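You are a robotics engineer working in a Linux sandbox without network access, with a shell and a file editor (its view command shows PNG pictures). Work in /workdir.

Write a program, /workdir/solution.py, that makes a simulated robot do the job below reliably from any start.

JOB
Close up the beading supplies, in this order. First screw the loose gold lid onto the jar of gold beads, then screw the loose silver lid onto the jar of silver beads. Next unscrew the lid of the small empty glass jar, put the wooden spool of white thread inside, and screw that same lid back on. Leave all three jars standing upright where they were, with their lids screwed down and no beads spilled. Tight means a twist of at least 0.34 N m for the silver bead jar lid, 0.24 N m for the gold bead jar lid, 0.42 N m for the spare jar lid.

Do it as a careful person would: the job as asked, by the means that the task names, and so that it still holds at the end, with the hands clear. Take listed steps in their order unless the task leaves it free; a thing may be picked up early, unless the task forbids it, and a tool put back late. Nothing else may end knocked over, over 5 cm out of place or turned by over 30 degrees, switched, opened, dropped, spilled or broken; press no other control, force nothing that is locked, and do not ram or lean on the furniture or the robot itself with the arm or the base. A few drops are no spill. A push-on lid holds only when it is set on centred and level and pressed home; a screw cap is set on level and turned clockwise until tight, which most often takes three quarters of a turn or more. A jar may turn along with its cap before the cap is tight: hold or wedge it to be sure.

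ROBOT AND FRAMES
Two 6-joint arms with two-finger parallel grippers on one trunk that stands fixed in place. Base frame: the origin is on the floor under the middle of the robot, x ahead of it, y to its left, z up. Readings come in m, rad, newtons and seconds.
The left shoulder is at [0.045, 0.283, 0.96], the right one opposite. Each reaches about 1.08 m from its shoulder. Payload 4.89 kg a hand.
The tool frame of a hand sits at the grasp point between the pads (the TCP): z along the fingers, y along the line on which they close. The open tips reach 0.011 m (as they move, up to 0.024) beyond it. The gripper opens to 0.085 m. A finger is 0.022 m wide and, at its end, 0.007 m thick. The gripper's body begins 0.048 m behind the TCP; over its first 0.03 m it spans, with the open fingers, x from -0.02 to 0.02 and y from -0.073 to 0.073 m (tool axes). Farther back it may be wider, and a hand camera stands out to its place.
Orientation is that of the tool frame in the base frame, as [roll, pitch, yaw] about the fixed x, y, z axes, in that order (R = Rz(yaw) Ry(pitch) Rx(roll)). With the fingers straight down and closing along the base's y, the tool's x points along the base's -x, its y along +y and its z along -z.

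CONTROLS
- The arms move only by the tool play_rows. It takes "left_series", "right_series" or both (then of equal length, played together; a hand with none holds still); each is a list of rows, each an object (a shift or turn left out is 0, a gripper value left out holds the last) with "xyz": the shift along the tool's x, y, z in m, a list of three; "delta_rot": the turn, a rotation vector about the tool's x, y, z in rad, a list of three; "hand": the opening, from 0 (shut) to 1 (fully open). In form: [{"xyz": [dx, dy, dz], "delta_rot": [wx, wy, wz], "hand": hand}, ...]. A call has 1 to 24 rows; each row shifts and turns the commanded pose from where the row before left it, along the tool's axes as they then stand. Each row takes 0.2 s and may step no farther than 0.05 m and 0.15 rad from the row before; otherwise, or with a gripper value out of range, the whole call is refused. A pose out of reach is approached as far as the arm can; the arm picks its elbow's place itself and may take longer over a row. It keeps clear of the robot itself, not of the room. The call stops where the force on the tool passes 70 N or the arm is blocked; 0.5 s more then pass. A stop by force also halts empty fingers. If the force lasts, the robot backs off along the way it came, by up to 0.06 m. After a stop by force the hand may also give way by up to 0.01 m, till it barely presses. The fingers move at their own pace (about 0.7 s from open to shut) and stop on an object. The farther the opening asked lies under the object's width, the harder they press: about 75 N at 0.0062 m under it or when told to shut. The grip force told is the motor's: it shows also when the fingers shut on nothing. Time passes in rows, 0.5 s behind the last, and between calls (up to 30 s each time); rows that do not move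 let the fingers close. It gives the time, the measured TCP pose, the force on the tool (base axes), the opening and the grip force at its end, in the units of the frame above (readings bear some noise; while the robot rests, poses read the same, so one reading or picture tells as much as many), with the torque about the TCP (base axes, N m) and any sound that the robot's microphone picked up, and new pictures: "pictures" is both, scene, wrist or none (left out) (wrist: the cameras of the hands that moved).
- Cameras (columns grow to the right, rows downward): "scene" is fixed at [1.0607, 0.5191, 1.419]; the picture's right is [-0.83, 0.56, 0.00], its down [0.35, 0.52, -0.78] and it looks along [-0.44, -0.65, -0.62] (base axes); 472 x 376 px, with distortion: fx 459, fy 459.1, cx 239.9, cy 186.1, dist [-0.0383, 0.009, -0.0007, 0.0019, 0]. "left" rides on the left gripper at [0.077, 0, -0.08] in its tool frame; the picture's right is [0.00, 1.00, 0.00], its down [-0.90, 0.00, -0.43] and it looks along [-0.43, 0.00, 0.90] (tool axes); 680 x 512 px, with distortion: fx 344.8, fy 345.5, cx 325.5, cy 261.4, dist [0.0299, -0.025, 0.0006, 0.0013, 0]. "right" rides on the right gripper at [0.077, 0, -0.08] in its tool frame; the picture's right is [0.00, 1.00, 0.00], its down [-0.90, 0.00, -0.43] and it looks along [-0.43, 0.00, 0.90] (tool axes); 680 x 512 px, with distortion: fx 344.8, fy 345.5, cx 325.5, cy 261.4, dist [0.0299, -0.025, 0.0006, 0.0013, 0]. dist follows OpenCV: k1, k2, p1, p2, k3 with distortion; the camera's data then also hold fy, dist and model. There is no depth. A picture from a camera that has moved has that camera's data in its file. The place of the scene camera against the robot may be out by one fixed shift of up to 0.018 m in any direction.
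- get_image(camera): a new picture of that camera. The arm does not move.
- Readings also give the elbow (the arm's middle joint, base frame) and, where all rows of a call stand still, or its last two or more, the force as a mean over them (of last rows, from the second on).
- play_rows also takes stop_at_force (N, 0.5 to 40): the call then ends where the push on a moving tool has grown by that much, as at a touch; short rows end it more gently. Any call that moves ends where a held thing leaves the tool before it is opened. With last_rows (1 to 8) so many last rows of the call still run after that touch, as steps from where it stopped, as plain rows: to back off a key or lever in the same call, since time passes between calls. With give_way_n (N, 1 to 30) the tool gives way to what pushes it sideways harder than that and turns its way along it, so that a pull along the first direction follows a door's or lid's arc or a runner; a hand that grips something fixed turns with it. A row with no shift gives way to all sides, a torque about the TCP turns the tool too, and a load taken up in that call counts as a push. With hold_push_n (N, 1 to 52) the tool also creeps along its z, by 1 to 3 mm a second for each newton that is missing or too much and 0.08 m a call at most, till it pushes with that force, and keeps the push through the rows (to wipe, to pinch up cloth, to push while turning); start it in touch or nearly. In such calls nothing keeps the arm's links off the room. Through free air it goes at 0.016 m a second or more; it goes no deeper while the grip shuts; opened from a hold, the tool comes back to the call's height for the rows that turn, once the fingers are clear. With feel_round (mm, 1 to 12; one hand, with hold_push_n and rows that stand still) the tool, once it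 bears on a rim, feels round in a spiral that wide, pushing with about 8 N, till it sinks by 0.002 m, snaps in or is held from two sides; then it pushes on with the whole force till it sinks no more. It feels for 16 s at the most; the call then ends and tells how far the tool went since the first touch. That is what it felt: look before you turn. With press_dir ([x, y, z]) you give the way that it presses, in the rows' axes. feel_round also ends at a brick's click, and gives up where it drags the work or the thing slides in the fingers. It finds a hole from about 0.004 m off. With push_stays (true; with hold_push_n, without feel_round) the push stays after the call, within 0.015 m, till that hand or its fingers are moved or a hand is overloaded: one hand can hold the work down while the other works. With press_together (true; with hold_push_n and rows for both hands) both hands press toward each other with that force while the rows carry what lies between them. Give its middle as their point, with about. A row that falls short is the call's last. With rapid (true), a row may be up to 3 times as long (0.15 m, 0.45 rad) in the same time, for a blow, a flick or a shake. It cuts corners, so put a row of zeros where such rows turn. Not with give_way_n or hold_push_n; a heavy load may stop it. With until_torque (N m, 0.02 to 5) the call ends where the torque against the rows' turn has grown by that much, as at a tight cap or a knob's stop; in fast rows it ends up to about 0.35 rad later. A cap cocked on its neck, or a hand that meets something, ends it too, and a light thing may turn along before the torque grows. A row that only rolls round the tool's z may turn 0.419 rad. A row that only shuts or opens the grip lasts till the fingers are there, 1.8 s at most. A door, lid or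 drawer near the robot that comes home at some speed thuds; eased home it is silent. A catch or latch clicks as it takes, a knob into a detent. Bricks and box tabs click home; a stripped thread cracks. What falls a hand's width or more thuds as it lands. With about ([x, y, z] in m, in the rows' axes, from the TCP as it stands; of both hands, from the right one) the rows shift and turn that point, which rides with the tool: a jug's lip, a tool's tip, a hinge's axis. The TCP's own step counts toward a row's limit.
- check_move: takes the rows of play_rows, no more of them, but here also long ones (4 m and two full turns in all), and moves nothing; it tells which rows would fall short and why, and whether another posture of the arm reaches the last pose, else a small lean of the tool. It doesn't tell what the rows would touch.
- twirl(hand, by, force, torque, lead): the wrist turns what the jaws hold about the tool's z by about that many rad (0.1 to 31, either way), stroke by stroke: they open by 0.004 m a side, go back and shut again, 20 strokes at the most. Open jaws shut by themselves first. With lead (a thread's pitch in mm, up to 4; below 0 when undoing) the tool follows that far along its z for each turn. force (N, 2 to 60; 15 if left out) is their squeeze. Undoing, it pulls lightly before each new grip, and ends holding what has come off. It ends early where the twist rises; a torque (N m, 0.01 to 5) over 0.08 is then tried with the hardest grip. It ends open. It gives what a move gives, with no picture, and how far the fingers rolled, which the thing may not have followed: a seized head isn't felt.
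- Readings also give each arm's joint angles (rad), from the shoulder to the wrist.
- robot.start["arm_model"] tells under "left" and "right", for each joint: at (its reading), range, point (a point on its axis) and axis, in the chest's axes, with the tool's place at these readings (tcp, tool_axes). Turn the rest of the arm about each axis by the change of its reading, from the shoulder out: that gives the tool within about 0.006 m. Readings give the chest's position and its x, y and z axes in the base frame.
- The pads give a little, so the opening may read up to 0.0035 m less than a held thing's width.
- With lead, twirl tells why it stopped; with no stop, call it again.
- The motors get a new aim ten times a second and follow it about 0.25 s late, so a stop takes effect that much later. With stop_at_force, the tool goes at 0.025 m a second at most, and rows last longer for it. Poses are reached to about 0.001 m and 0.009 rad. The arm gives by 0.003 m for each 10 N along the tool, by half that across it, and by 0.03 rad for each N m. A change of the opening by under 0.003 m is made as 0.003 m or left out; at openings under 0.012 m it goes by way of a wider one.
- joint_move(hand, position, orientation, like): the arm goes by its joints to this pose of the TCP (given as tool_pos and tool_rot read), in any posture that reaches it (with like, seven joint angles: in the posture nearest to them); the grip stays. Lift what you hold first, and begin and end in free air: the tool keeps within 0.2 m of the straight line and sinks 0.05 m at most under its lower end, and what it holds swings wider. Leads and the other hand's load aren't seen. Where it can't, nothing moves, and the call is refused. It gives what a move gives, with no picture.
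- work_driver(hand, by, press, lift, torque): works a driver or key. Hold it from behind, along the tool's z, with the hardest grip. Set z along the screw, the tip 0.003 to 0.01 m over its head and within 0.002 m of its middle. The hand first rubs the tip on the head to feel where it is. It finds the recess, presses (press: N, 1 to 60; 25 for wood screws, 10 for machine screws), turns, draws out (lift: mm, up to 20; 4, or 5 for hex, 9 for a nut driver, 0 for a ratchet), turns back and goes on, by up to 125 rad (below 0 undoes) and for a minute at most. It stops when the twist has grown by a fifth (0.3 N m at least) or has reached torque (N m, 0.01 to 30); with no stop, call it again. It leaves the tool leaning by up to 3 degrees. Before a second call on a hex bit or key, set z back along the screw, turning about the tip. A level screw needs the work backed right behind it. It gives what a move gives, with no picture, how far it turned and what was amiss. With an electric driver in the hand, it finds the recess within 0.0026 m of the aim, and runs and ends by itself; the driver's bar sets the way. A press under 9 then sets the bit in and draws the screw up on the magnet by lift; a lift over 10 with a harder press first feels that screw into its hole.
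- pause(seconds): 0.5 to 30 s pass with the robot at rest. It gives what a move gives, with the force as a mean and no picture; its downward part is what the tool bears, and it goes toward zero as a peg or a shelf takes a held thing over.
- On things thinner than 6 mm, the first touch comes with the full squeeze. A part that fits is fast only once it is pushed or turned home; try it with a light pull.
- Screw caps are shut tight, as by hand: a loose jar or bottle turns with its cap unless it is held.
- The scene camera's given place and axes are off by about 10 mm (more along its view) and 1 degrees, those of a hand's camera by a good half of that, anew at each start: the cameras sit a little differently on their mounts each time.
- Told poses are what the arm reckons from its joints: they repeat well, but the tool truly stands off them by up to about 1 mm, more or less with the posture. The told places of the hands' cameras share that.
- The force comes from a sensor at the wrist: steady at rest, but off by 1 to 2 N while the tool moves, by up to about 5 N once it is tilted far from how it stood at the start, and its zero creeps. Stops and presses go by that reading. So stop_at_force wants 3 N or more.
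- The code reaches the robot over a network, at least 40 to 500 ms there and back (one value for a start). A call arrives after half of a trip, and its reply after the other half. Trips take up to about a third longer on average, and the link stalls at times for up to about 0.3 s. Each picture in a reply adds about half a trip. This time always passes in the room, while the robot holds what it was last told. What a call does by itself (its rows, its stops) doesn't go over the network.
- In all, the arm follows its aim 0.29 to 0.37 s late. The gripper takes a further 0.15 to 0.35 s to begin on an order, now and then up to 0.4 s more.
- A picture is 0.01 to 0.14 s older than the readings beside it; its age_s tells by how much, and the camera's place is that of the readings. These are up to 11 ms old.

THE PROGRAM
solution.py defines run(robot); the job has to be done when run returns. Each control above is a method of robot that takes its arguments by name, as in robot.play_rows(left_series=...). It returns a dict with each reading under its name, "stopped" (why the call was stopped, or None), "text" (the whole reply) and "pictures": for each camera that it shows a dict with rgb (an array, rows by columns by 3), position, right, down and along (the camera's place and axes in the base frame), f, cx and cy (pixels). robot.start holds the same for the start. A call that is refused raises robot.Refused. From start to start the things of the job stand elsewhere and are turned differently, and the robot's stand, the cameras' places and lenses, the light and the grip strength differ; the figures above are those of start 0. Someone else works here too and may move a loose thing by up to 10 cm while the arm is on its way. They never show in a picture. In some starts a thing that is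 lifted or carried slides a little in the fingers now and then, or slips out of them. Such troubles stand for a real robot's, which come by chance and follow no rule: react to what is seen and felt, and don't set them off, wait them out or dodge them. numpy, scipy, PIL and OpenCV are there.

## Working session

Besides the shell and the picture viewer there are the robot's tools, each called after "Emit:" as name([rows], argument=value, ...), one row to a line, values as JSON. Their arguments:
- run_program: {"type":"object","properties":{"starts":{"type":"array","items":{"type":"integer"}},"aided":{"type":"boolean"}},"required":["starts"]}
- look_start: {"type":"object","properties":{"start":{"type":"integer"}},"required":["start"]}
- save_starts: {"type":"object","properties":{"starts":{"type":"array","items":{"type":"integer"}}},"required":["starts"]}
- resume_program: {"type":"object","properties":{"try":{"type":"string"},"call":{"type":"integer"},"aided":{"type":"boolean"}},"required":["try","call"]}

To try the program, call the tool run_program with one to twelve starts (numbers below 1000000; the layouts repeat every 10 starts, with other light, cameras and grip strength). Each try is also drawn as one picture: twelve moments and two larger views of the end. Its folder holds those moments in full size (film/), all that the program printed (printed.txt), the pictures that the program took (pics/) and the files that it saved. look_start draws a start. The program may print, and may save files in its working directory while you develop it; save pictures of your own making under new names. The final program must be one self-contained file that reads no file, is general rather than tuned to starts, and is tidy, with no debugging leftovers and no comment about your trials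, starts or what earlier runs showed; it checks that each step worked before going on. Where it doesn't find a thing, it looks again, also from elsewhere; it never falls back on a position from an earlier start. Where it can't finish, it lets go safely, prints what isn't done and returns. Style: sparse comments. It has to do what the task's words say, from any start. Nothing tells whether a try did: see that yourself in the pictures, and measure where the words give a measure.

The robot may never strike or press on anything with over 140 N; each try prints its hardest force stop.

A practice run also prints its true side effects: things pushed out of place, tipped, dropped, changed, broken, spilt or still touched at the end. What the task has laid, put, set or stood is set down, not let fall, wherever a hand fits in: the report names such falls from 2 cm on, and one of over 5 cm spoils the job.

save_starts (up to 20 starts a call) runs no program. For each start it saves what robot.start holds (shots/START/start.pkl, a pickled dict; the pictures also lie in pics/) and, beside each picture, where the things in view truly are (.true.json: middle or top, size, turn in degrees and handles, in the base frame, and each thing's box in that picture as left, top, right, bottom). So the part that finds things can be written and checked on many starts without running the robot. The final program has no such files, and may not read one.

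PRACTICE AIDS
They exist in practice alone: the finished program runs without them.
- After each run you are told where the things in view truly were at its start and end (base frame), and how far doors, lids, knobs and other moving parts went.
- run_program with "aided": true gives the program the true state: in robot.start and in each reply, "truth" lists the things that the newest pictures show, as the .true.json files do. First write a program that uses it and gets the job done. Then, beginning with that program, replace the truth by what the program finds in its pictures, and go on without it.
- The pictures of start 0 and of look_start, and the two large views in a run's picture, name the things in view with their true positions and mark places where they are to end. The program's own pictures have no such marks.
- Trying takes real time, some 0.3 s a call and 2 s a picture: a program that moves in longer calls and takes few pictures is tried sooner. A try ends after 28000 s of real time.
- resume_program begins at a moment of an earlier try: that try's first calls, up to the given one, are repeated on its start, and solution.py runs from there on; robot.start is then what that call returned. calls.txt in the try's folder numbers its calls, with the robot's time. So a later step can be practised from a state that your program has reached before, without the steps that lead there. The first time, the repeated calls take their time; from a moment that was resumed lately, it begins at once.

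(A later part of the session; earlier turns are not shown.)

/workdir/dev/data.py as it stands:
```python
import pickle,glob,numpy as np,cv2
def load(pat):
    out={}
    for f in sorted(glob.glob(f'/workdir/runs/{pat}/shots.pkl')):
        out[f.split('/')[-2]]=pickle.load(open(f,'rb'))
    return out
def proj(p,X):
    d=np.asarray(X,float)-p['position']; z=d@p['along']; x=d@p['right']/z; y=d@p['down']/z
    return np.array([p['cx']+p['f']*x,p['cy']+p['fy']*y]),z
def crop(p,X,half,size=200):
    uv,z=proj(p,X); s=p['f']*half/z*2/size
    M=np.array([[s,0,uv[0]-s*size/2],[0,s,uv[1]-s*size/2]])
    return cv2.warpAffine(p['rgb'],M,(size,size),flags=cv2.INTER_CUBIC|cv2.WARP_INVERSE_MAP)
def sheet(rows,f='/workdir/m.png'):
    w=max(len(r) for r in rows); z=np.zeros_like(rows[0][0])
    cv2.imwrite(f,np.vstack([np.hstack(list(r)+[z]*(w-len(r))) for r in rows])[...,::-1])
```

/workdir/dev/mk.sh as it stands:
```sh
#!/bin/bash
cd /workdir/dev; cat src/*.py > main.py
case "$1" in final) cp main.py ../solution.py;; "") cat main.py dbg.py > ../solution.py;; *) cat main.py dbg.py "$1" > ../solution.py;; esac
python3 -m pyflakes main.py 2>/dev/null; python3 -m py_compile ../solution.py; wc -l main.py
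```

```bash
cd /workdir/dev; cat src/c_arm.py src/d_plan.py
```

```text
# The arms

SIDEWAYS = 1.31
ROLL_RANGE = 2.95


class Pose(NamedTuple):
    """A tool pose that closes level. At yaw 0 the camera is on the robot's side; tilt raises it."""
    point: np.ndarray
    yaw: float = 0.0
    tilt: float = 0.0

    @property
    def axes(self):
        ahead, cos, sin = heading(self.yaw), math.cos(self.tilt), math.sin(self.tilt)
        return np.array([sin * UP - cos * ahead, heading(self.yaw + math.pi / 2), -sin * ahead - cos * UP]).T

    @property
    def sideways(self):
        return self.tilt > 1.15

    def shifted(self, by):
        return self._replace(point=self.point + by)

    def at_height(self, z):
        return self._replace(point=at(self.point, z))

    def way_to(self, goal, count):
        return [Pose(*(a + (b - a) * share for a, b in zip(self, goal))) for share in np.linspace(0, 1, count + 1)]


def finger_length(opening):
    """How far the fingertips reach beyond the TCP."""
    return np.interp(opening, [0.028, 0.046, 0.06, 0.085], [0.0238, 0.0217, 0.0185, 0.011])


def arm_base(hand):
    return np.array([0.06, 0.42 * SIDE[hand], 0.96])


def arm_azimuth(hand, wrist):
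    x, y, _ = wrist - arm_base(hand)
    return math.atan2(y, x) + SIDE[hand] * math.asin(min(1.0, 0.134 / math.hypot(x, y)))


def posture(hand, pose):
    """Joint angles and a chain of points from wrist to elbow, or None. A sideways hand has its wrist flipped."""
    across, _, along = pose.axes.T
    side, flip = SIDE[hand], 1 if pose.sideways else -1
    wrist = pose.point - 0.242 * along
    azimuth = arm_azimuth(hand, wrist)
    out, left = heading(azimuth), heading(azimuth + math.pi / 2)
    link = flip * np.cross(left, along)
    bend = np.linalg.norm(link)
    link /= max(bend, 1e-6)
    knuckle = wrist - 0.1 * link
    reach, rise = (knuckle - arm_base(hand)) @ out, (knuckle - arm_base(hand))[2]
    if not 0.25 < math.hypot(reach, rise) < 0.8 or bend < 0.42:
        return None
    elbow = math.acos((reach ** 2 + rise ** 2 - 0.425 ** 2 - 0.392 ** 2) / (2 * 0.425 * 0.392))
    shoulder = math.atan2(reach, rise) - math.atan2(0.392 * math.sin(elbow), 0.425 + 0.392 * math.cos(elbow))
    roll = -side * math.atan2(np.cross(-link, across) @ along, -link @ across)
    if abs(roll) > ROLL_RANGE + 0.01 or (abs(pose.yaw - azimuth) > math.pi and not pose.sideways):
        return None
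    angles = [-side * azimuth, shoulder, 0.0, elbow, shoulder + elbow + math.atan2(link[2], link @ out),
              math.atan2(-flip * bend, -side * along @ left), roll]
    top = arm_base(hand) + 0.425 * (math.sin(shoulder) * out + math.cos(shoulder) * UP)
    return angles, np.vstack([wrist, np.linspace(knuckle, knuckle + 0.134 * side * left, 3)[:2],
                              np.linspace(knuckle + 0.134 * side * left, top, 6)])


def hand_balls(pose, opening):
    """Balls (x, y, z, radius) that cover the hand; the first four are the fingertips."""
    half, tip = opening / 2, finger_length(opening)
    balls = [(x, side * (half + 0.004), tip - 0.006, 0.006) for x in (-0.005, 0.005) for side in (-1, 1)]
    for side in (-1, 1):
        balls += [(0, side * (half + 0.006), tip - 0.024, 0.012), (0, side * (half + 0.013), -0.033, 0.016),
                  (0, side * 0.052, -0.064, 0.022)]
    balls += [(0, 0, -0.08, 0.03), (0, 0, -0.115, 0.04), (0, 0, -0.155, 0.042), (0, 0, -0.2, 0.045),
              (0.077, 0, -0.088, 0.022), (0.05, 0, -0.12, 0.02), (-0.045, 0, -0.11, 0.016)]
    balls = np.array(balls)
    balls[:, :3] = pose.point + balls[:, :3] @ pose.axes.T
    return balls


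def arm_balls(hand, pose, opening):
    found = posture(hand, pose)
    return found and np.vstack([hand_balls(pose, opening), np.c_[found[1], np.full(len(found[1]), 0.055)]])


class Arm:
    def __init__(self, robot, hand):
        self.robot, self.hand = robot, hand
        self.mount = np.zeros(6)
        self.load = self.origin = None
        self.gripping = False
        self.read(robot.start)

    def read(self, reply):
        point, turn, angles, self.force, self.torque, self.width = (
            reply[f"{self.hand}_{name}"]
            for name in ("tool_pos", "tool_rot", "joint angles", "force", "ft_torque", "grip_width"))
        self.axes = axes = Rotation.from_euler("xyz", turn).as_matrix()
        self.pose = Pose(np.array(point, float), math.atan2(-axes[0, 1], axes[1, 1]), math.atan2(axes[2, 0], -axes[2, 2]))
        unwound = math.pi if self.pose.sideways else SIDE[self.hand] * (angles[6] - angles[0])
        self.pose = self.pose._replace(yaw=unwound + wrap(self.pose.yaw - unwound))

    def play(self, rows, may_stop=False, **options):
        """Plays rows and checks that the load is still there. Returns whether they were stopped."""
        for first in range(0, len(rows), 24):
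            reply = self.robot.play_rows(**{f"{self.hand}_series": rows[first:first + 24]}, **options)
            self.read(reply)
            if self.load and (self.width < 2 * self.load.shape.radius - 0.004
                              or "left the tool" in (reply["stopped"] or "")):
                lost, self.load = self.load, None
                lost.dropped = True
                raise Trouble(f"the {lost.name} slipped out of the fingers")
            if reply["stopped"] and may_stop:
                return True
            if reply["stopped"]:
                raise Trouble(f"the {self.hand} arm was stopped: {reply['stopped']}")
        return False

    def move(self, goal, step=0.04, opening=None, **options):
        start = self.pose
        count = math.ceil(max(np.linalg.norm(goal.point - start.point) / step, 1,
                              math.hypot(goal.yaw - start.yaw, goal.tilt - start.tilt) / 0.135))
        rows, point, axes = [], start.point, self.axes
        for pose in start.way_to(goal, count)[1:]:
            rows.append({"xyz": (axes.T @ (pose.point - point)).tolist(),
                         "delta_rot": Rotation.from_matrix(axes.T @ pose.axes).as_rotvec().tolist()})
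            point, axes = pose.point, pose.axes
        if opening is not None:
            rows[0]["hand"] = opening / OPENING
        stopped = False
        for first in range(0, count, 24):
            stopped = stopped or self.play(rows[first:first + 24], **options)
        if not stopped and np.linalg.norm(self.pose.point - goal.point) > 0.015:
            raise Trouble(f"the {self.hand} arm fell short of its aim")
        return stopped

    def creep(self, goal):
        """A slow and exact move that nothing should touch."""
        self.move(goal, step=0.01, stop_at_force=7)
        if np.linalg.norm(self.pose.point - goal.point) > 0.0013:
            self.move(goal, stop_at_force=7)

    def touch(self, z):
        """Sinks until something is felt, to z at most. Returns whether something was."""
        return self.move(self.pose.at_height(z), step=0.002, stop_at_force=3.5, may_stop=True)

    def grip(self, opening):
        self.play([{"hand": opening / OPENING}])

    def close_on(self, thing, squeeze, shape=None):
        width = 2 * (shape or thing.shape).radius
        self.gripping = True
        self.grip(width - squeeze)
        if not width - 0.0035 < self.width < width + 0.003:
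            raise Trouble(f"the fingers did not close on the {thing.name}")

    def release(self, by=0.016):
        self.load = None
        if self.gripping:
            self.grip(min(OPENING, self.width + by))
            self.gripping = False

    def swing(self, goal):
        self.read(self.robot.joint_move(hand=self.hand, position=goal.point.tolist(), like=posture(self.hand, goal)[0],
                                        orientation=Rotation.from_matrix(goal.axes).as_euler("xyz").tolist()))

    def look(self):
        return View(self.hand, self.robot.get_image(camera=self.hand)["pictures"][self.hand], self.mount)


# Planning

MARGIN = 0.008
PINCH_DEPTH = 0.01
CLOSED_LID_BASE = 0.0715
TIP_TILTS = (0.96, 0.96 - math.pi / 2)
YAWS = np.arange(-3.6, 3.61, 0.2)


class Carry(NamedTuple):
    hand: str
    pick: Pose
    put: Pose
    lift: float


class Station(NamedTuple):
    """How two hands work on a jar: one holds it from the side, the other turns the lid between two yaws."""
    top: str
    hold: Pose
    balls: np.ndarray
    first_yaw: float
    last_yaw: float


def open_width(thing):
    return 2 * thing.shape.radius + 0.018


def grasp_yaws(thing):
    return YAWS if thing.axis is None else thing.axis + math.pi * np.arange(-2, 3)


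def gap(balls, others):
    distances = np.linalg.norm(balls[:, None, :3] - others[:, :3], axis=-1)
    return (distances - balls[:, 3:] - others[:, 3]).min()


class Desk:
    """What stands where, and where hands and things fit."""

    def __init__(self, things):
        self.things = things
        self.height = 0.75
        self.spots = []

    def standing(self, *but):
        return [thing for thing in self.things if thing.xy is not None and thing not in but]

    def at_place(self, xy):
        return [thing for thing in self.standing() if apart(thing.xy, xy) < thing.shape.radius]

    def mark_out(self):
        """Things are set down only on the patch of table that the supplies span."""
        places = np.array([thing.xy for thing in self.standing()])
        low, high = places.min(0), places.max(0)
        self.spots = [np.array(xy) for xy in product(np.arange(low[0], high[0] + 0.02, 0.02),
                                                     np.arange(low[1] - 0.04, high[1] + 0.06, 0.02))]

    def free_spots(self, thing, near, space=0.03):
        free = [xy for xy in self.spots if all(apart(xy, other.xy) > thing.shape.radius + other.shape.radius + space
                                               for other in self.standing(thing))]
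        return sorted(free, key=lambda xy: apart(xy, near))

    def grasp(self, shape, xy, yaw, tilt=0.0, base=0.0):
        """The pose in which the pads pinch a shape with their lowest corner at its grip height."""
        pose, length = Pose(np.zeros(3), yaw, tilt), finger_length(2 * shape.radius)
        rise = shape.grip_height + PINCH_DEPTH * math.cos(tilt) + 0.011 * abs(math.sin(tilt))
        return pose.shifted(at(xy, self.height + base + rise) - (length - PINCH_DEPTH) * pose.axes[:, 2])

    def lid_pose(self, xy, yaw):
        return self.grasp(LID, xy, yaw, base=CLOSED_LID_BASE)

    def above(self, pose, load=None):
        """The pose raised so that the hand and its load pass over everything."""
        balls = hand_balls(pose, 0.0)
        lowest = (balls[:, 2] - balls[:, 3]).min() - (load.shape.grip_height if load else 0)
        return pose.shifted((self.height + GLUE_STICK.height + 0.018 - lowest) * UP)

    def standoff(self, thing, grasp):
        """Just clear of the thing's top, with all of the top in the camera's view."""
        rise = thing.shape.height - thing.shape.grip_height + 0.014
        return grasp.shifted(rise * UP - 0.03 * at(grasp.axes[:, 2], 0))

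    def room_for(self, balls, *but):
        """The least gap between the balls and the things, or the clutter behind them."""
        x, y, z, radius = balls.T
        gaps = [np.hypot(np.maximum(np.hypot(x - thing.xy[0], y - thing.xy[1]) - thing.shape.radius, 0),
                         np.maximum(z - self.height - thing.shape.height, 0)) for thing in self.standing(*but)]
        back = max(thing.xy[0] for thing in self.standing()) + 0.09
        gaps.append(np.hypot(np.maximum(back - x, 0), np.maximum(z - self.height - 0.06, 0)))
        return (np.min(gaps, 0) - radius).min()

    def room(self, hand, poses, opening, *but, avoid=None):
        """The least gap round an arm in these poses; negative if it cannot take one of them."""
        least = math.inf
        for pose in poses:
            balls = arm_balls(hand, pose, opening)
            if balls is None or (balls[10:, 2] - balls[10:, 3]).min() < self.height + 0.004:
                return -1.0
            least = min(least, self.room_for(balls, *but), math.inf if avoid is None else gap(balls, avoid))
            if least < MARGIN:
                break
        return least

    def grasp_room(self, hand, thing, grasp, *but, avoid=None):
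        standoff = self.standoff(thing, grasp)
        poses = [grasp, standoff.at_height(grasp.point[2]), self.above(standoff, thing)]
        return self.room(hand, poses, open_width(thing), thing, *but, avoid=avoid)

    def lift_needed(self, thing, pick, put):
        balls = np.vstack([hand_balls(pick, 2 * thing.shape.radius),
                           [*thing.xy, self.height + thing.shape.radius, thing.shape.radius]])
        way = np.linspace(0, 1, 25)[:, None] * (put.point - pick.point)
        for lift in (0.006, 0.025, 0.055):
            low = [other for other in self.standing() if other.shape.height < lift - MARGIN]
            swept = (balls + np.c_[way + lift * UP, np.zeros(len(way))][:, None]).reshape(-1, 4)
            feet = np.c_[thing.xy + way[:, :2], np.full((len(way), 2), (self.height, thing.shape.radius))]
            if min(self.room_for(swept, thing), self.room_for(feet, thing, *low)) > MARGIN:
                return lift
        return GLUE_STICK.height + 0.018

    def carry(self, thing, goal):
        """The lowest and roomiest way to take a thing straight to a goal, tilting the hand only for reach."""
        for tilts in ((0.0,), (-0.35, 0.35), (-0.6, 0.6)):
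            options = []
            for hand, yaw, tilt in product(SIDE, grasp_yaws(thing), tilts):
                pick, put = (self.grasp(thing.shape, xy, yaw, tilt) for xy in (thing.xy, goal))
                room = self.grasp_room(hand, thing, pick)
                if room > MARGIN and (room := min(room, self.grasp_room(hand, thing, put))) > MARGIN:
                    lift = self.lift_needed(thing, pick, put)
                    options.append((lift - min(room, 0.025) + 0.001 * abs(yaw), Carry(hand, pick, put, lift)))
            if options:
                return min(options, key=lambda each: each[0])[1]
        return None

    def stations(self, jar, xy, *but):
        """All ways to work on a jar at xy, the best first."""
        options = []
        for top, slant in product(SIDE, np.arange(-0.3, 1.41, 0.1)):
            azimuth = arm_azimuth(top, at(xy, 0))
            hold = self.grasp(jar.shape, xy, math.pi + SIDE[top] * slant, SIDEWAYS)
            middle = azimuth + wrap(hold.yaw - azimuth)
            first, last = min(middle + 0.7, azimuth + ROLL_RANGE), max(middle - 0.7, azimuth - ROLL_RANGE)
            strokes = [self.lid_pose(xy, yaw) for yaw in (first, last)]
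            if not posture(top, self.above(strokes[0], jar)):
                continue
            room = self.grasp_room(OTHER[top], jar, hold, *but)
            if room > MARGIN:
                balls = arm_balls(OTHER[top], hold, 2 * jar.shape.radius)
                if self.room(top, strokes, 0.056, jar, *but, avoid=balls) > MARGIN:
                    options.append((min(room, 0.03) + 0.01 * (first - last), Station(top, hold, balls, first, last)))
        return [station for _, station in sorted(options, key=lambda each: -each[0])]

    def lid_grasp(self, station, jar, jar_xy, lid, xy):
        """A grasp on a lid at xy from which the top hand gets to the held jar, or None."""
        if self.room_for(station.balls, jar, lid) < 0 or gap(station.balls, np.array([[*xy, self.height, 0.03]])) < 0:
            return None
        over_jar = self.above(self.lid_pose(jar_xy, station.first_yaw), lid)
        options = []
        for yaw in YAWS:
            grasp = self.grasp(LID, xy, yaw)
            room = self.grasp_room(station.top, lid, grasp, avoid=station.balls)
            if room > MARGIN:
                options.append((min(room, 0.025) - 0.002 * abs(yaw - station.first_yaw), grasp))
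        for _, grasp in sorted(options, key=lambda each: -each[0]):
            over_lid = self.above(grasp, lid)
            way = rest_pose(station.top).way_to(over_lid, 6) + over_lid.way_to(over_jar, 12)
            if self.room(station.top, way, open_width(lid), avoid=station.balls) > MARGIN:
                return grasp
        return None

    def top_grasp(self, hand, thing, xy):
        grasps = [self.grasp(thing.shape, xy, yaw) for yaw in YAWS]
        rooms = [min(self.grasp_room(hand, thing, grasp), 0.025) - 0.0005 * abs(grasp.yaw) for grasp in grasps]
        return grasps[np.argmax(rooms)] if max(rooms) > MARGIN else None

    def tipped(self, pose, xy, middle, new_middle):
        """The pose that has turned a held thing by a quarter, the height of its middle changing as given."""
        turned = pose._replace(tilt=sum(TIP_TILTS) - pose.tilt)
        offset = pose.axes.T @ (pose.point - at(xy, self.height + middle))
        return turned._replace(point=at(xy, self.height + new_middle) + turned.axes @ offset)

    def righting(self, thing, xy):
        """A hand and its quarter turns that right a thing: one for a lying spool, two for an upturned lid."""
        options = []
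        for hand, yaw in product(SIDE, grasp_yaws(thing)):
            first, last = (self.grasp(thing.shape, xy, yaw, tilt) for tilt in TIP_TILTS)
            if thing.shape is LID:
                heights = xy, LID.height / 2, LID.radius
                turns = [(first, self.tipped(first, *heights)), (self.tipped(last, *heights), last)]
            else:
                turns = [(first, self.tipped(first, xy, SPOOL.radius, SPOOL.height / 2))]
            room = self.grasp_room(hand, thing, first)
            if room > MARGIN:
                way = first.way_to(last, 4) + [*chain(*turns), self.above(last)]
                options.append((min(room, self.room(hand, way, open_width(thing), thing)), hand, turns))
        best = max(options, key=lambda each: each[0], default=[0])
        return best[1:] if best[0] > MARGIN else None

    def drop_pose(self, hand, jar, near_yaw):
        """The spool hangs deep in the jar, with the fingertips just over the rim that they cannot pass."""
        point = at(jar.xy, self.height + jar.shape.height + 0.0015 + finger_length(2 * SPOOL.radius))
        poses = (Pose(point, yaw) for yaw in sorted(YAWS, key=lambda yaw: abs(yaw - near_yaw)))
        return next((pose for pose in poses
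                     if self.room(hand, [pose, pose.shifted(0.07 * UP)], 0.046, jar) > MARGIN), None)


def rest_pose(hand, sideways=False):
    side = SIDE[hand]
    if sideways:
        return Pose(np.array([0.64, 0.42 * side, 1.05]), math.pi - 0.5 * side, SIDEWAYS)
    return Pose(np.array([0.56, 0.52 * side, 1.05]))
```

```bash
cd /workdir/dev; cat src/e_job.py; cat x1.py; cat dbg.py; cat h.py
```

```text
# The job

SURVEY_YS = (0.56, 0.4, 0.24, 0.08)
# Yaw, shift in the tool's x and y, and height of the views that a camera's mount is worked out from.
MOUNT_VIEWS = ((-1.2, -0.05, 0.1, 0.22), (-1.7, 0, 0, 0.15), (0, 0, 0, 0.15), (1.7, 0, 0, 0.15),
               (1.2, -0.05, -0.1, 0.22), (0, 0.05, 0, 0.25))
TWIST_FACTOR = 1.7
PITCH = 0.0006


class Job:
    def __init__(self, robot):
        self.robot = robot
        self.arms = {hand: Arm(robot, hand) for hand in SIDE}
        self.jars = {"gold": Thing("jar of gold beads", OPEN_JAR, "gold", beads=True),
                     "silver": Thing("jar of silver beads", OPEN_JAR, "silver", beads=True),
                     "spare": Thing("spare jar", CAPPED_JAR, "gold")}
        self.lids = {"gold": Thing("gold lid", LID, "gold"), "silver": Thing("silver lid", LID, "silver"),
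                     "spare": Thing("spare jar's lid", LID, "gold")}
        self.spool = Thing("spool", SPOOL, "wood")
        self.desk = Desk([*self.jars.values(), self.spool, self.lids["gold"], self.lids["silver"],
                          Thing("glue stick", GLUE_STICK, "purple")])
        self.calibrated = set()
        self.views = []

    # Looking

    def survey(self):
        """Finds all things afresh; looks from a second row of places if one is missing."""
        self.views = []
        for x, z, yaw in ((0.735, 0.28, 0.0), (0.79, 0.24, 0.45)):
            for hand, arm in self.arms.items():
                for y in SURVEY_YS:
                    self.travel(arm, Pose(np.array([x, y * SIDE[hand], self.desk.height + z]), -yaw * SIDE[hand]),
                                OPENING)
                    self.views.append(arm.look())
                self.rest(arm)
            self.locate()
            if len(self.desk.standing()) == len(self.desk.things):
                break

    def locate(self):
        desk, tolerance = self.desk, 0.008 if len(self.calibrated) == 2 else 0.025
        for thing in desk.standing():
            thing.xy = next(iter(agreed_places(self.views, thing, desk.height, tolerance, thing.xy)), None)
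        for thing in desk.things:
            if thing.xy is None:
                thing.watched = True
                thing.xy = next((xy for xy in agreed_places(self.views, thing, desk.height, tolerance)
                                 if all(apart(xy, other.xy) > 0.03 for other in desk.standing())), None)

    def sight(self, arm, thing):
        """Measures the thing's place from close by, and checks that nothing near it has been moved."""
        view, desk = arm.look(), self.desk
        xy = measure(view, thing, thing.xy, 0.007, desk.height)
        if xy is None:
            raise Trouble(f"the {thing.name} is not where it was")
        thing.xy = xy
        for other in desk.standing(thing):
            if other.watched and apart(other.xy, xy) < 0.25:
                found = sightings(view, other, other.xy, 0.11, desk.height)
                strays = [score for score, place in found if all(apart(place, each.xy) > 0.02 for each in desk.standing())]
                if (max(strays, default=0) > (0.52 if other.shape is OPEN_JAR else 0.75)
                        and all(apart(place, other.xy) > 0.02 for _, place in found)):
                    other.watched = False
                    raise Trouble(f"the {other.name} seems to have been moved")

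    def get_bearings(self):
        """Finds the things, feels the table's height and works out how the cameras sit."""
        desk = self.desk
        if not self.views:
            self.survey()
        self.require(*self.jars.values())
        if not desk.spots:
            desk.mark_out()
        if not self.calibrated:
            spots = desk.free_spots(self.spool, (0, 0), space=0.045)
            if spots and (z := self.probe(spots[0], 0.02, -0.02)) is not None:
                desk.height = z
        for arm in self.arms.values():
            if arm.hand not in self.calibrated:
                self.calibrate(arm)
        self.locate()

    def calibrate(self, arm):
        desk = self.desk
        things = [thing for thing in desk.standing() if thing.shape is not GLUE_STICK]
        for target in sorted(things, key=lambda thing: sum(apart(thing.xy, other.xy) for other in things)):
            azimuth = arm_azimuth(arm.hand, at(target.xy, 0))
            poses = [Pose(at(target.xy, desk.height + z), azimuth + yaw) for yaw, _, _, z in MOUNT_VIEWS]
            poses = [pose.shifted(pose.axes @ [x, y, 0]) for pose, (_, x, y, _) in zip(poses, MOUNT_VIEWS)]
            if all(posture(arm.hand, pose) for pose in poses):
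                break
        else:
            raise Trouble(f"there is nothing in the {arm.hand} arm's reach")
        views = []
        for pose in poses:
            self.travel(arm, pose)
            views.append(arm.look())
        self.rest(arm)
        earlier = [view for view in self.views if view.hand == arm.hand]
        mount, agreeing = fit_mount(views + earlier, things, desk.height, arm.mount)
        if max(sum((view, thing) in agreeing for view in views) for thing in things) < 5:
            raise Trouble(f"the {arm.hand} camera's pictures disagree")
        arm.mount = mount
        self.calibrated.add(arm.hand)

    def probe(self, xy, high, low):
        """The height at which the shut fingers feel something at xy, between two heights over the table."""
        desk = self.desk
        tip = Pose(at(xy, desk.height + finger_length(0.0)))
        room, hand, pose = max(((desk.room(hand, [pose, desk.above(pose)], 0.0, *desk.at_place(xy)), hand, pose)
                                for hand in SIDE for pose in (tip._replace(yaw=yaw) for yaw in YAWS)),
                               key=lambda each: min(each[0], 0.03) - 0.001 * abs(each[2].yaw))
        if room < MARGIN:
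            return None
        arm = self.arms[hand]
        self.travel(arm, pose, 0.0)
        arm.creep(pose.shifted(high * UP))
        felt = arm.touch(pose.point[2] + low)
        z = arm.pose.point[2] - finger_length(0.0)
        self.rest(arm)
        return z if felt else None

    @staticmethod
    def require(*things):
        for thing in things:
            if thing.xy is None:
                raise Trouble(f"the {thing.name} was not found")

    # Handling

    def travel(self, arm, goal, opening=None):
        """Rises clear of everything and goes to the goal, or to above it if it is low."""
        start, over = self.desk.above(arm.pose, arm.load), self.desk.above(goal, arm.load)
        if arm.pose.point[2] < start.point[2] - 0.004:
            arm.move(start, step=0.025)
        arm.move(goal if goal.point[2] > over.point[2] else over, opening=opening)

    def rest(self, arm, sideways=False):
        pose = rest_pose(arm.hand, arm.pose.sideways)
        if np.linalg.norm(arm.pose.point - pose.point) > 0.005:
            self.travel(arm, pose)
        if arm.pose.sideways != sideways:
            arm.swing(rest_pose(arm.hand, sideways))

    def take(self, arm, thing, grasp, squeeze=0.006):
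        """Looks twice on the way down and closes on the thing. Returns the pose in which it was taken."""
        standoff, planned = self.desk.standoff(thing, grasp), thing.xy
        self.travel(arm, standoff, open_width(thing))
        self.sight(arm, thing)
        arm.creep(standoff.shifted(at(thing.xy - planned, 0)))
        self.sight(arm, thing)
        standoff, grasp = (pose.shifted(at(thing.xy - planned, 0)) for pose in (standoff, grasp))
        if grasp.tilt:
            arm.creep(standoff.at_height(grasp.point[2]))
        arm.creep(grasp)
        arm.close_on(thing, squeeze)
        arm.load, arm.origin = thing, grasp
        return grasp

    def set_down(self, arm, pose):
        arm.creep(pose.shifted(min(0.012, arm.pose.point[2] - pose.point[2]) * UP))
        if not arm.touch(pose.point[2] - 0.006):
            raise Trouble(f"there is no table under the {arm.load.name}")
        arm.release()

    def carry(self, thing, goal, plan):
        arm = self.arms[plan.hand]
        grasp = self.take(arm, thing, plan.pick)
        if thing in self.jars.values() and thing.home is None:
            thing.home = thing.xy
        arm.move(grasp.shifted(plan.lift * UP), step=0.01)
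        arm.move(plan.put.shifted(plan.lift * UP), step=0.015)
        self.set_down(arm, plan.put)
        thing.xy = goal
        self.rest(arm)

    def bring(self, thing, suits):
        """Takes a thing to the nearest free spot that suits."""
        for xy in self.desk.free_spots(thing, thing.xy):
            if suits(xy) and (plan := self.desk.carry(thing, xy)):
                return self.carry(thing, xy, plan)
        raise Trouble(f"there is no way to bring the {thing.name} within reach")

    def turn_over(self, thing):
        if not self.desk.righting(thing, thing.xy):
            self.bring(thing, partial(self.desk.righting, thing))
        hand, turns = self.desk.righting(thing, thing.xy)
        arm = self.arms[hand]
        shift = self.take(arm, thing, turns[0][0]).point - turns[0][0].point
        for pick, put in turns:
            if not arm.load:
                arm.move(pick.shifted(shift))
                arm.close_on(thing, 0.006)
                arm.load, arm.origin = thing, arm.pose
            arm.move(pick.shifted(shift + 0.028 * UP), step=0.01)
            arm.move(put.shifted(shift + 0.028 * UP))
            self.set_down(arm, put.shifted(shift))
        self.rest(arm)

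    def right_lid(self, lid):
        """Feels whether a lid that fell lies hollow side up, and turns it over if so."""
        for _ in range(3):
            self.require(lid)
            top = self.probe(lid.xy, LID.height + 0.008, -0.004)
            if top is None:
                self.bring(lid, lambda xy: self.desk.free_spots(lid, xy, 0.06)[0] is xy)
            elif top > self.desk.height + 0.6 * LID.height:
                lid.dropped = False
                return
            else:
                self.turn_over(lid)
                self.survey()
        raise Trouble(f"the {lid.name} does not lie the right way up")

    def put_back(self, jar):
        if jar.home is None:
            return
        self.require(jar)
        if apart(jar.xy, jar.home) > 0.008:
            for xy in [jar.home] + [jar.home + r * spoke[:2] for r in (0.01, 0.02) for spoke in SPOKES[::15]]:
                foot = np.array([[*xy, self.desk.height, jar.shape.radius]])
                if self.desk.room_for(foot, jar) > MARGIN and (plan := self.desk.carry(jar, xy)):
                    self.carry(jar, xy, plan)
                    break
            else:
                raise Trouble(f"there is no way to put the {jar.name} back")
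        jar.home = None

    def withdraw(self):
        """Puts down what is in the air, and takes both hands to rest, the upper one first."""
        for arm in sorted(self.arms.values(), key=lambda arm: arm.pose.sideways):
            if arm.load and not arm.pose.sideways:
                if arm.pose.point[2] > arm.origin.point[2] + 0.01:
                    self.travel(arm, arm.origin)
                self.set_down(arm, arm.pose.at_height(arm.origin.point[2]))
            arm.release()
            self.rest(arm)

    # Lids

    def stage(self, jar, lid, lid_is_on):
        """A station at the jar and a grasp for its lid on the table; shifts the jar or the lid if need be."""
        desk = self.desk

        def plan(xy, lid_places):
            stations = desk.stations(jar, xy, lid)
            for lid_xy, station in product(lid_places, stations):
                if grasp := desk.lid_grasp(station, jar, xy, lid, lid_xy):
                    return station, grasp, lid_xy
            return None

        if not desk.stations(jar, jar.xy, lid):
            options = []
            for xy in desk.free_spots(jar, jar.xy):
                cost = apart(xy, jar.xy)
                if options and cost > min(each[0] for each in options):
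                    break
                if len(desk.stations(jar, xy, lid)) > 2 and (carry := desk.carry(jar, xy)):
                    cost += 3 * carry.lift + (0 if lid_is_on or plan(xy, [lid.xy]) else 0.08)
                    options.append((cost, xy, carry))
            if not options:
                raise Trouble(f"there is no place to work on the {jar.name}")
            self.carry(jar, *min(options, key=lambda each: each[0])[1:])
        if lid_is_on:
            found = plan(jar.xy, desk.free_spots(lid, jar.xy, space=0.045))
        else:
            if not plan(jar.xy, [lid.xy]):
                self.bring(lid, lambda xy: apart(xy, jar.xy) > 0.11 and plan(jar.xy, [xy]))
            found = plan(jar.xy, [lid.xy])
        if not found:
            raise Trouble(f"there is no room round the {jar.name}")
        return found

    def hold(self, jar, station, by_way_of):
        """One hand holds the jar; the other comes over it and measures where it then stands."""
        holder, top = self.arms[OTHER[station.top]], self.arms[station.top]
        self.rest(holder, sideways=True)
        self.take(holder, jar, station.hold, squeeze=0.02)
        over = self.desk.lid_pose(jar.xy, station.first_yaw)
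        self.travel(top, by_way_of, open_width(self.lids["gold"]))
        self.travel(top, over)
        top.creep(over.shifted(0.03 * UP))
        self.sight(top, jar)
        return top

    def let_go(self, station, by_way_of):
        top, holder = self.arms[station.top], self.arms[OTHER[station.top]]
        top.release()
        self.travel(top, by_way_of)
        self.rest(top)
        holder.release()
        self.rest(holder)

    def regrip(self, arm, jar, yaw, raised=0.0):
        """Takes the lid on the jar anew. Returns what the twist reads with the fingers open."""
        arm.release(by=0.01)
        arm.creep(self.desk.lid_pose(jar.xy, yaw).shifted(raised * UP))
        zero = arm.torque[2]
        arm.close_on(jar, 0.02, LID)
        return zero

    @staticmethod
    def stroke(arm, jar, last_yaw):
        """Turns the lid clockwise under a light push. Returns whether it began to bind."""
        start = arm.pose.yaw
        count = max(1, math.ceil((start - last_yaw) / 0.08))
        binds = arm.play([{"delta_rot": [0, 0, (start - last_yaw) / count]}] * count, may_stop=True,
                         hold_push_n=6, until_torque=0.14)
        jar.turned += start - arm.pose.yaw
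        return binds

    @staticmethod
    def is_fast(arm):
        """Whether the lid in the fingers holds against a light pull."""
        start = arm.pose
        fast = arm.move(start.shifted(0.013 * UP), step=0.002, stop_at_force=9, may_stop=True)
        if fast:
            arm.move(start)
        return fast

    def start_thread(self, arm, jar, lid, station, offset):
        """Sets the lid over the neck and turns it until it holds."""
        seat = self.desk.lid_pose(jar.xy, station.first_yaw).shifted(0.0025 * UP)
        seat = seat.shifted(-offset * seat.axes[:, 0])
        for _ in range(3):
            self.travel(arm, seat)
            arm.creep(seat.shifted(0.02 * UP))
            if not arm.touch(seat.point[2] - 0.005):
                raise Trouble(f"the {lid.name} did not meet its jar")
            if arm.pose.point[2] > seat.point[2] + 0.0045:
                arm.play([{}] * 6, may_stop=True, hold_push_n=10, feel_round=4)
            jar.turned = 0.0
            self.stroke(arm, jar, station.last_yaw)
            if self.is_fast(arm):
                arm.load, jar.shape = None, CAPPED_JAR
                return self.desk.things.remove(lid)
        raise Trouble(f"the {lid.name} does not catch the thread")

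    def tighten(self, arm, jar, station, twist):
        for _ in range(18):
            zero = self.regrip(arm, jar, station.first_yaw)
            if self.stroke(arm, jar, station.last_yaw):
                while arm.torque[2] - zero < twist and arm.pose.yaw > station.last_yaw + 0.04:
                    arm.play([{"delta_rot": [0, 0, 0.04]}, {}, {}])
                if arm.torque[2] - zero >= twist:
                    return
        raise Trouble(f"the lid of the {jar.name} does not get tight")

    def close(self, name):
        jar, lid = self.jars[name], self.lids[name]
        self.require(jar)
        lid_is_on = jar.shape is CAPPED_JAR
        if not lid_is_on:
            self.require(lid)
            if lid.dropped:
                self.right_lid(lid)
        station, grasp, _ = self.stage(jar, lid, lid_is_on)
        top = self.hold(jar, station, grasp)
        if not lid_is_on:
            self.take(top, lid, grasp)
            offset = at(lid.xy - top.pose.point[:2], 0) @ top.axes[:, 0]
            self.start_thread(top, jar, lid, station, offset)
        self.tighten(top, jar, station, TWIST_FACTOR * TIGHT[name])
        self.let_go(station, grasp)

    def open_spare(self):
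        jar, lid = self.jars["spare"], self.lids["spare"]
        if jar.shape is OPEN_JAR:
            return
        self.require(jar)
        station, parking, xy = self.stage(jar, lid, True)
        top = self.hold(jar, station, parking)
        sweep = station.first_yaw - station.last_yaw
        count = math.ceil(sweep / 0.07)
        for strokes in range(1, 18):
            self.regrip(top, jar, station.last_yaw, min(0.0025, PITCH * sweep * (strokes - 1)))
            top.play([{"delta_rot": [0, 0, -sweep / count], "xyz": [0, 0, -PITCH * sweep / count]}] * count)
            if strokes * sweep > 4.0 and not self.is_fast(top):
                break
        else:
            raise Trouble("the spare jar's lid does not come off")
        top.load, top.origin, lid.xy, jar.shape = lid, parking, xy, OPEN_JAR
        self.desk.things.append(lid)
        self.travel(top, parking)
        self.set_down(top, parking)
        self.let_go(station, parking)

    # The spool

    def stow_spool(self):
        desk, jar, spool = self.desk, self.jars["spare"], self.spool
        self.require(jar, spool)

        def plan(xy):
            for hand in SIDE:
                grasp = desk.top_grasp(hand, spool, xy)
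                if grasp and (drop := desk.drop_pose(hand, jar, grasp.yaw)):
                    return self.arms[hand], grasp, drop
            return None

        if not plan(spool.xy):
            self.bring(spool, plan)
        arm, grasp, drop = plan(spool.xy)
        self.take(arm, spool, grasp, squeeze=0.004)
        self.travel(arm, drop)
        self.sight(arm, jar)
        drop = drop._replace(point=at(jar.xy, drop.point[2]))
        arm.move(drop.at_height(arm.pose.point[2]))
        arm.creep(drop)
        arm.release()
        desk.things.remove(spool)
        self.rest(arm)

    def recover(self):
        for _ in range(3):
            with suppress(Trouble, self.robot.Refused):
                self.withdraw()
                self.survey()
                return True
        return False

    def attempt(self, step):
        for _ in range(6):
            try:
                step()
                return True
            except (Trouble, self.robot.Refused) as trouble:
                print(f"Looking again: {trouble}.")
            if not self.recover():
                break
        return False


def run(robot):
    job = Job(robot)
    jars = job.jars
    steps = {"find the supplies": job.get_bearings,
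             "screw the gold lid on": partial(job.close, "gold"),
             "stand the jar of gold beads where it was": partial(job.put_back, jars["gold"]),
             "screw the silver lid on": partial(job.close, "silver"),
             "stand the jar of silver beads where it was": partial(job.put_back, jars["silver"]),
             "unscrew the spare jar": job.open_spare,
             "put the spool in": job.stow_spool,
             "screw the spare jar's lid back on": partial(job.close, "spare"),
             "stand the spare jar where it was": partial(job.put_back, jars["spare"])}
    for index, step in enumerate(steps.values()):
        if not job.attempt(step):
            print("Not done: " + "; ".join(list(steps)[index:]) + ".")
            return
    print("All three jars are closed.")
def experiment(robot):
    job = Job(robot); desk = job.desk
    job.attempt(job.get_bearings)
    def tr():
        robot.get_image(camera='scene'); log('TRUTH', T('lid', 'spool'))
    for n in ('gold', 'silver'):
        try: job.turn_over(job.lids[n])
        except Trouble as e: print(n, e); job.recover()
        tr()
    def lay():
        sp = job.spool
        def plan(xy):
            best = None
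            for hand, yaw in product(SIDE, YAWS):
                lie = desk.grasp(LYING_SPOOL, xy, yaw, TIP_TILTS[0]); up = desk.tipped(lie, xy, 0.014, 0.021)
                r = min(desk.grasp_room(hand, sp, up), desk.room(hand, up.way_to(lie, 4) + [desk.above(lie)], 0.046, sp))
                if r > 0.012 and (best is None or r > best[0]): best = r, hand, up, lie
            return best
        if not plan(sp.xy): job.bring(sp, plan)
        _, hand, up, lie = plan(sp.xy); arm = job.arms[hand]
        job.travel(arm, up, 0.046); arm.creep(up); arm.grip(0.02); arm.gripping = True; log('WIDTH', arm.width)
        arm.move(up.shifted(0.028 * UP)); arm.move(lie.shifted(0.028 * UP)); arm.creep(lie.shifted(0.01 * UP)); arm.touch(lie.point[2] - 0.005); arm.release()
        job.travel(arm, Pose(at(sp.xy, 0.9), 0.0), 0.046); NOW['in'] = 'lying'; arm.look()
        job.travel(arm, Pose(at(sp.xy, 0.9), 1.2)); arm.look(); job.rest(arm)
    try: lay()
    except Trouble as e: print('spool', e); job.withdraw()
    tr(); desk.things.remove(job.spool); sp = job.spool
    job.survey(); desk.things.append(sp); sp.watched = False
    job.survey = lambda: None
    try:
        job.right_lid(job.lids['silver'])
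    except Trouble as e: print('right', e); job.withdraw()
    tr()


# ---- dev only ----
import pickle, time, resource; T0 = time.time()
np.set_printoptions(precision=4, suppress=True, linewidth=200)
LOG = open('log.txt', 'w'); SHOTS = []; TRUTH = {}; NOW = {'t': 0, 'n': 0}
def log(*a): print(*a, file=LOG, flush=True)
def T(*names):
    return {n: (np.round(TRUTH[n]['centre'], 4).tolist(), TRUTH[n].get('yaw'), TRUTH[n].get('tilt')) for n in TRUTH if any(k in n for k in names)}
class Spy:
    def __init__(s, robot): s.r = robot; s.start = robot.start; s.Refused = robot.Refused
    def __getattr__(s, name):
        f = getattr(s.r, name)
        def call(**kw):
            NOW['n'] += 1
            try: rep = f(**kw)
            except s.Refused as e: log('   REFUSED', name, e); raise
            t = rep.get('truth')
            if t:
                for x in (t.get('things', t) if isinstance(t, dict) else t): TRUTH[x['name']] = x
            if name == 'get_image':
                p = dict(rep['pictures'][kw['camera']]); p.update(cam=kw['camera'], truth=dict(TRUTH), n=NOW['n'], tag=NOW.get('in'))
                p['rgb'] = cv2.imencode('.png', np.asarray(p['rgb']))[1]; SHOTS.append(p); log(f"   #{NOW['n']} image {len(SHOTS)-1} {kw['camera']}")
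            else:
                h = kw.get('hand') or ('left' if 'left_series' in kw else 'right'); NOW['t'] = rep['time_s']
                opt = {k: v for k, v in kw.items() if k in ('stop_at_force', 'hold_push_n', 'feel_round', 'until_torque')}
                R = Rotation.from_euler('xyz', rep[h + '_tool_rot']).as_matrix()
                extra = [l for l in rep['text'].split('\n') if not l.startswith(('left_', 'right_', 'chest', 'time_s', 'right joints', 'left joints', 'taken'))]
                log(f"   #{NOW['n']} {rep['time_s']:.0f}s/{time.time()-T0:.0f} {h[0]} {name[:4]}{len(kw.get(h + '_series', []))} {list(opt.values())} p={np.array(rep[h+'_tool_pos'])} yaw={math.atan2(-R[0,1],R[1,1]):.2f} F={rep[h+'_force']} Mz={rep[h+'_ft_torque'][2]} w={rep[h+'_grip_width']}", rep['stopped'] or '', extra if opt.get('feel_round') or 'heard' in rep['text'] or 'sound' in rep['text'] else '')
            return rep
        return call
def _wrap(name):
    f = getattr(Job, name)
    def g(self, *a, **k):
        log(f'>{name}', [getattr(x, 'name', getattr(x, 'hand', x if isinstance(x, str) else '')) for x in a]); NOW['in'] = name + ':' + ','.join(x.name for x in a if isinstance(x, Thing))
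        try: r = f(self, *a, **k)
        except Trouble as e: log(f'!{name}', e); raise
        if name == 'locate': log('  ', {t.name: None if t.xy is None else np.round(t.xy, 4).tolist() for t in self.desk.things}, self.desk.height)
        if name == 'sight': log('  ', a[1].xy, [(n, v) for n, v in T('jar', 'spool').items() if apart(v[0], a[1].xy) < 0.02])
        if name == 'calibrate': log('  ', a[0].mount)
        if name == 'stage': log('  ', r[0].top, r[0].hold, r[0].first_yaw, r[0].last_yaw, r[1])
        if name == 'tighten': log('   turned', a[1].turned)
        return r
    setattr(Job, name, g)
for _n in ('survey', 'locate', 'sight', 'calibrate', 'probe', 'take', 'set_down', 'carry', 'withdraw', 'stage', 'hold', 'let_go', 'start_thread', 'tighten', 'close', 'open_spare', 'stow_spool', 'put_back', 'right_lid', 'turn_over', 'bring'):
    if hasattr(Job, _n): _wrap(_n)
_run = run
def run(robot):
    try: (globals().get('experiment') or _run)(Spy(robot))
    finally:
        pickle.dump(SHOTS, open('shots.pkl', 'wb')); log('calls', NOW['n'], 'time', NOW['t'], 'real', time.time() - T0, 'cpu', time.process_time(), 'rss', resource.getrusage(0).ru_maxrss)
import glob,types,sys,pickle,numpy as np
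src=''.join(open(f).read() for f in sorted(glob.glob('/workdir/dev/src/*.py')))
open('/workdir/dev/main.py','w').write(src)
from main import *
from data import load,crop,sheet,proj
np.set_printoptions(precision=4, suppress=True, linewidth=200)
def mk():
    return {'gold bead jar':Thing('gold jar',OPEN_JAR,'gold',True),'silver bead jar':Thing('silver jar',OPEN_JAR,'silver',True),
    'spare jar':Thing('spare jar',CAPPED_JAR,'gold'),'gold bead jar lid':Thing('gold lid',LID,'gold'),'silver bead jar lid':Thing('silver lid',LID,'silver'),
    'thread spool':Thing('spool',SPOOL,'wood'),'glue stick':Thing('glue',GLUE_STICK,'purple')}
```

```bash
cd /workdir/dev; ./mk.sh x1.py; ls ../runs; cat data.py; free -m; nproc
```

```text
1085 main.py
002_start0
003_start0
004_start0
005_start0
006_start0
007_start21
007_start22
007_start23
007_start24
007_start25
007_start26
007_start27
007_start28
008_start0
009_start0
import pickle,glob,numpy as np,cv2
def load(pat):
    out={}
    for f in sorted(glob.glob(f'/workdir/runs/{pat}/shots.pkl')):
        out[f.split('/')[-2]]=pickle.load(open(f,'rb'))
    return out
def proj(p,X):
    d=np.asarray(X,float)-p['position']; z=d@p['along']; x=d@p['right']/z; y=d@p['down']/z
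    return np.array([p['cx']+p['f']*x,p['cy']+p['fy']*y]),z
def crop(p,X,half,size=200):
    uv,z=proj(p,X); s=p['f']*half/z*2/size
    M=np.array([[s,0,uv[0]-s*size/2],[0,s,uv[1]-s*size/2]])
    return cv2.warpAffine(p['rgb'],M,(size,size),flags=cv2.INTER_CUBIC|cv2.WARP_INVERSE_MAP)
def sheet(rows,f='/workdir/m.png'):
    w=max(len(r) for r in rows); z=np.zeros_like(rows[0][0])
    cv2.imwrite(f,np.vstack([np.hstack(list(r)+[z]*(w-len(r))) for r in rows])[...,::-1])
               total        used        free      shared  buff/cache   available
Mem:            3984         367        3539          13         297        3617
Swap:              0           0           0
2
```

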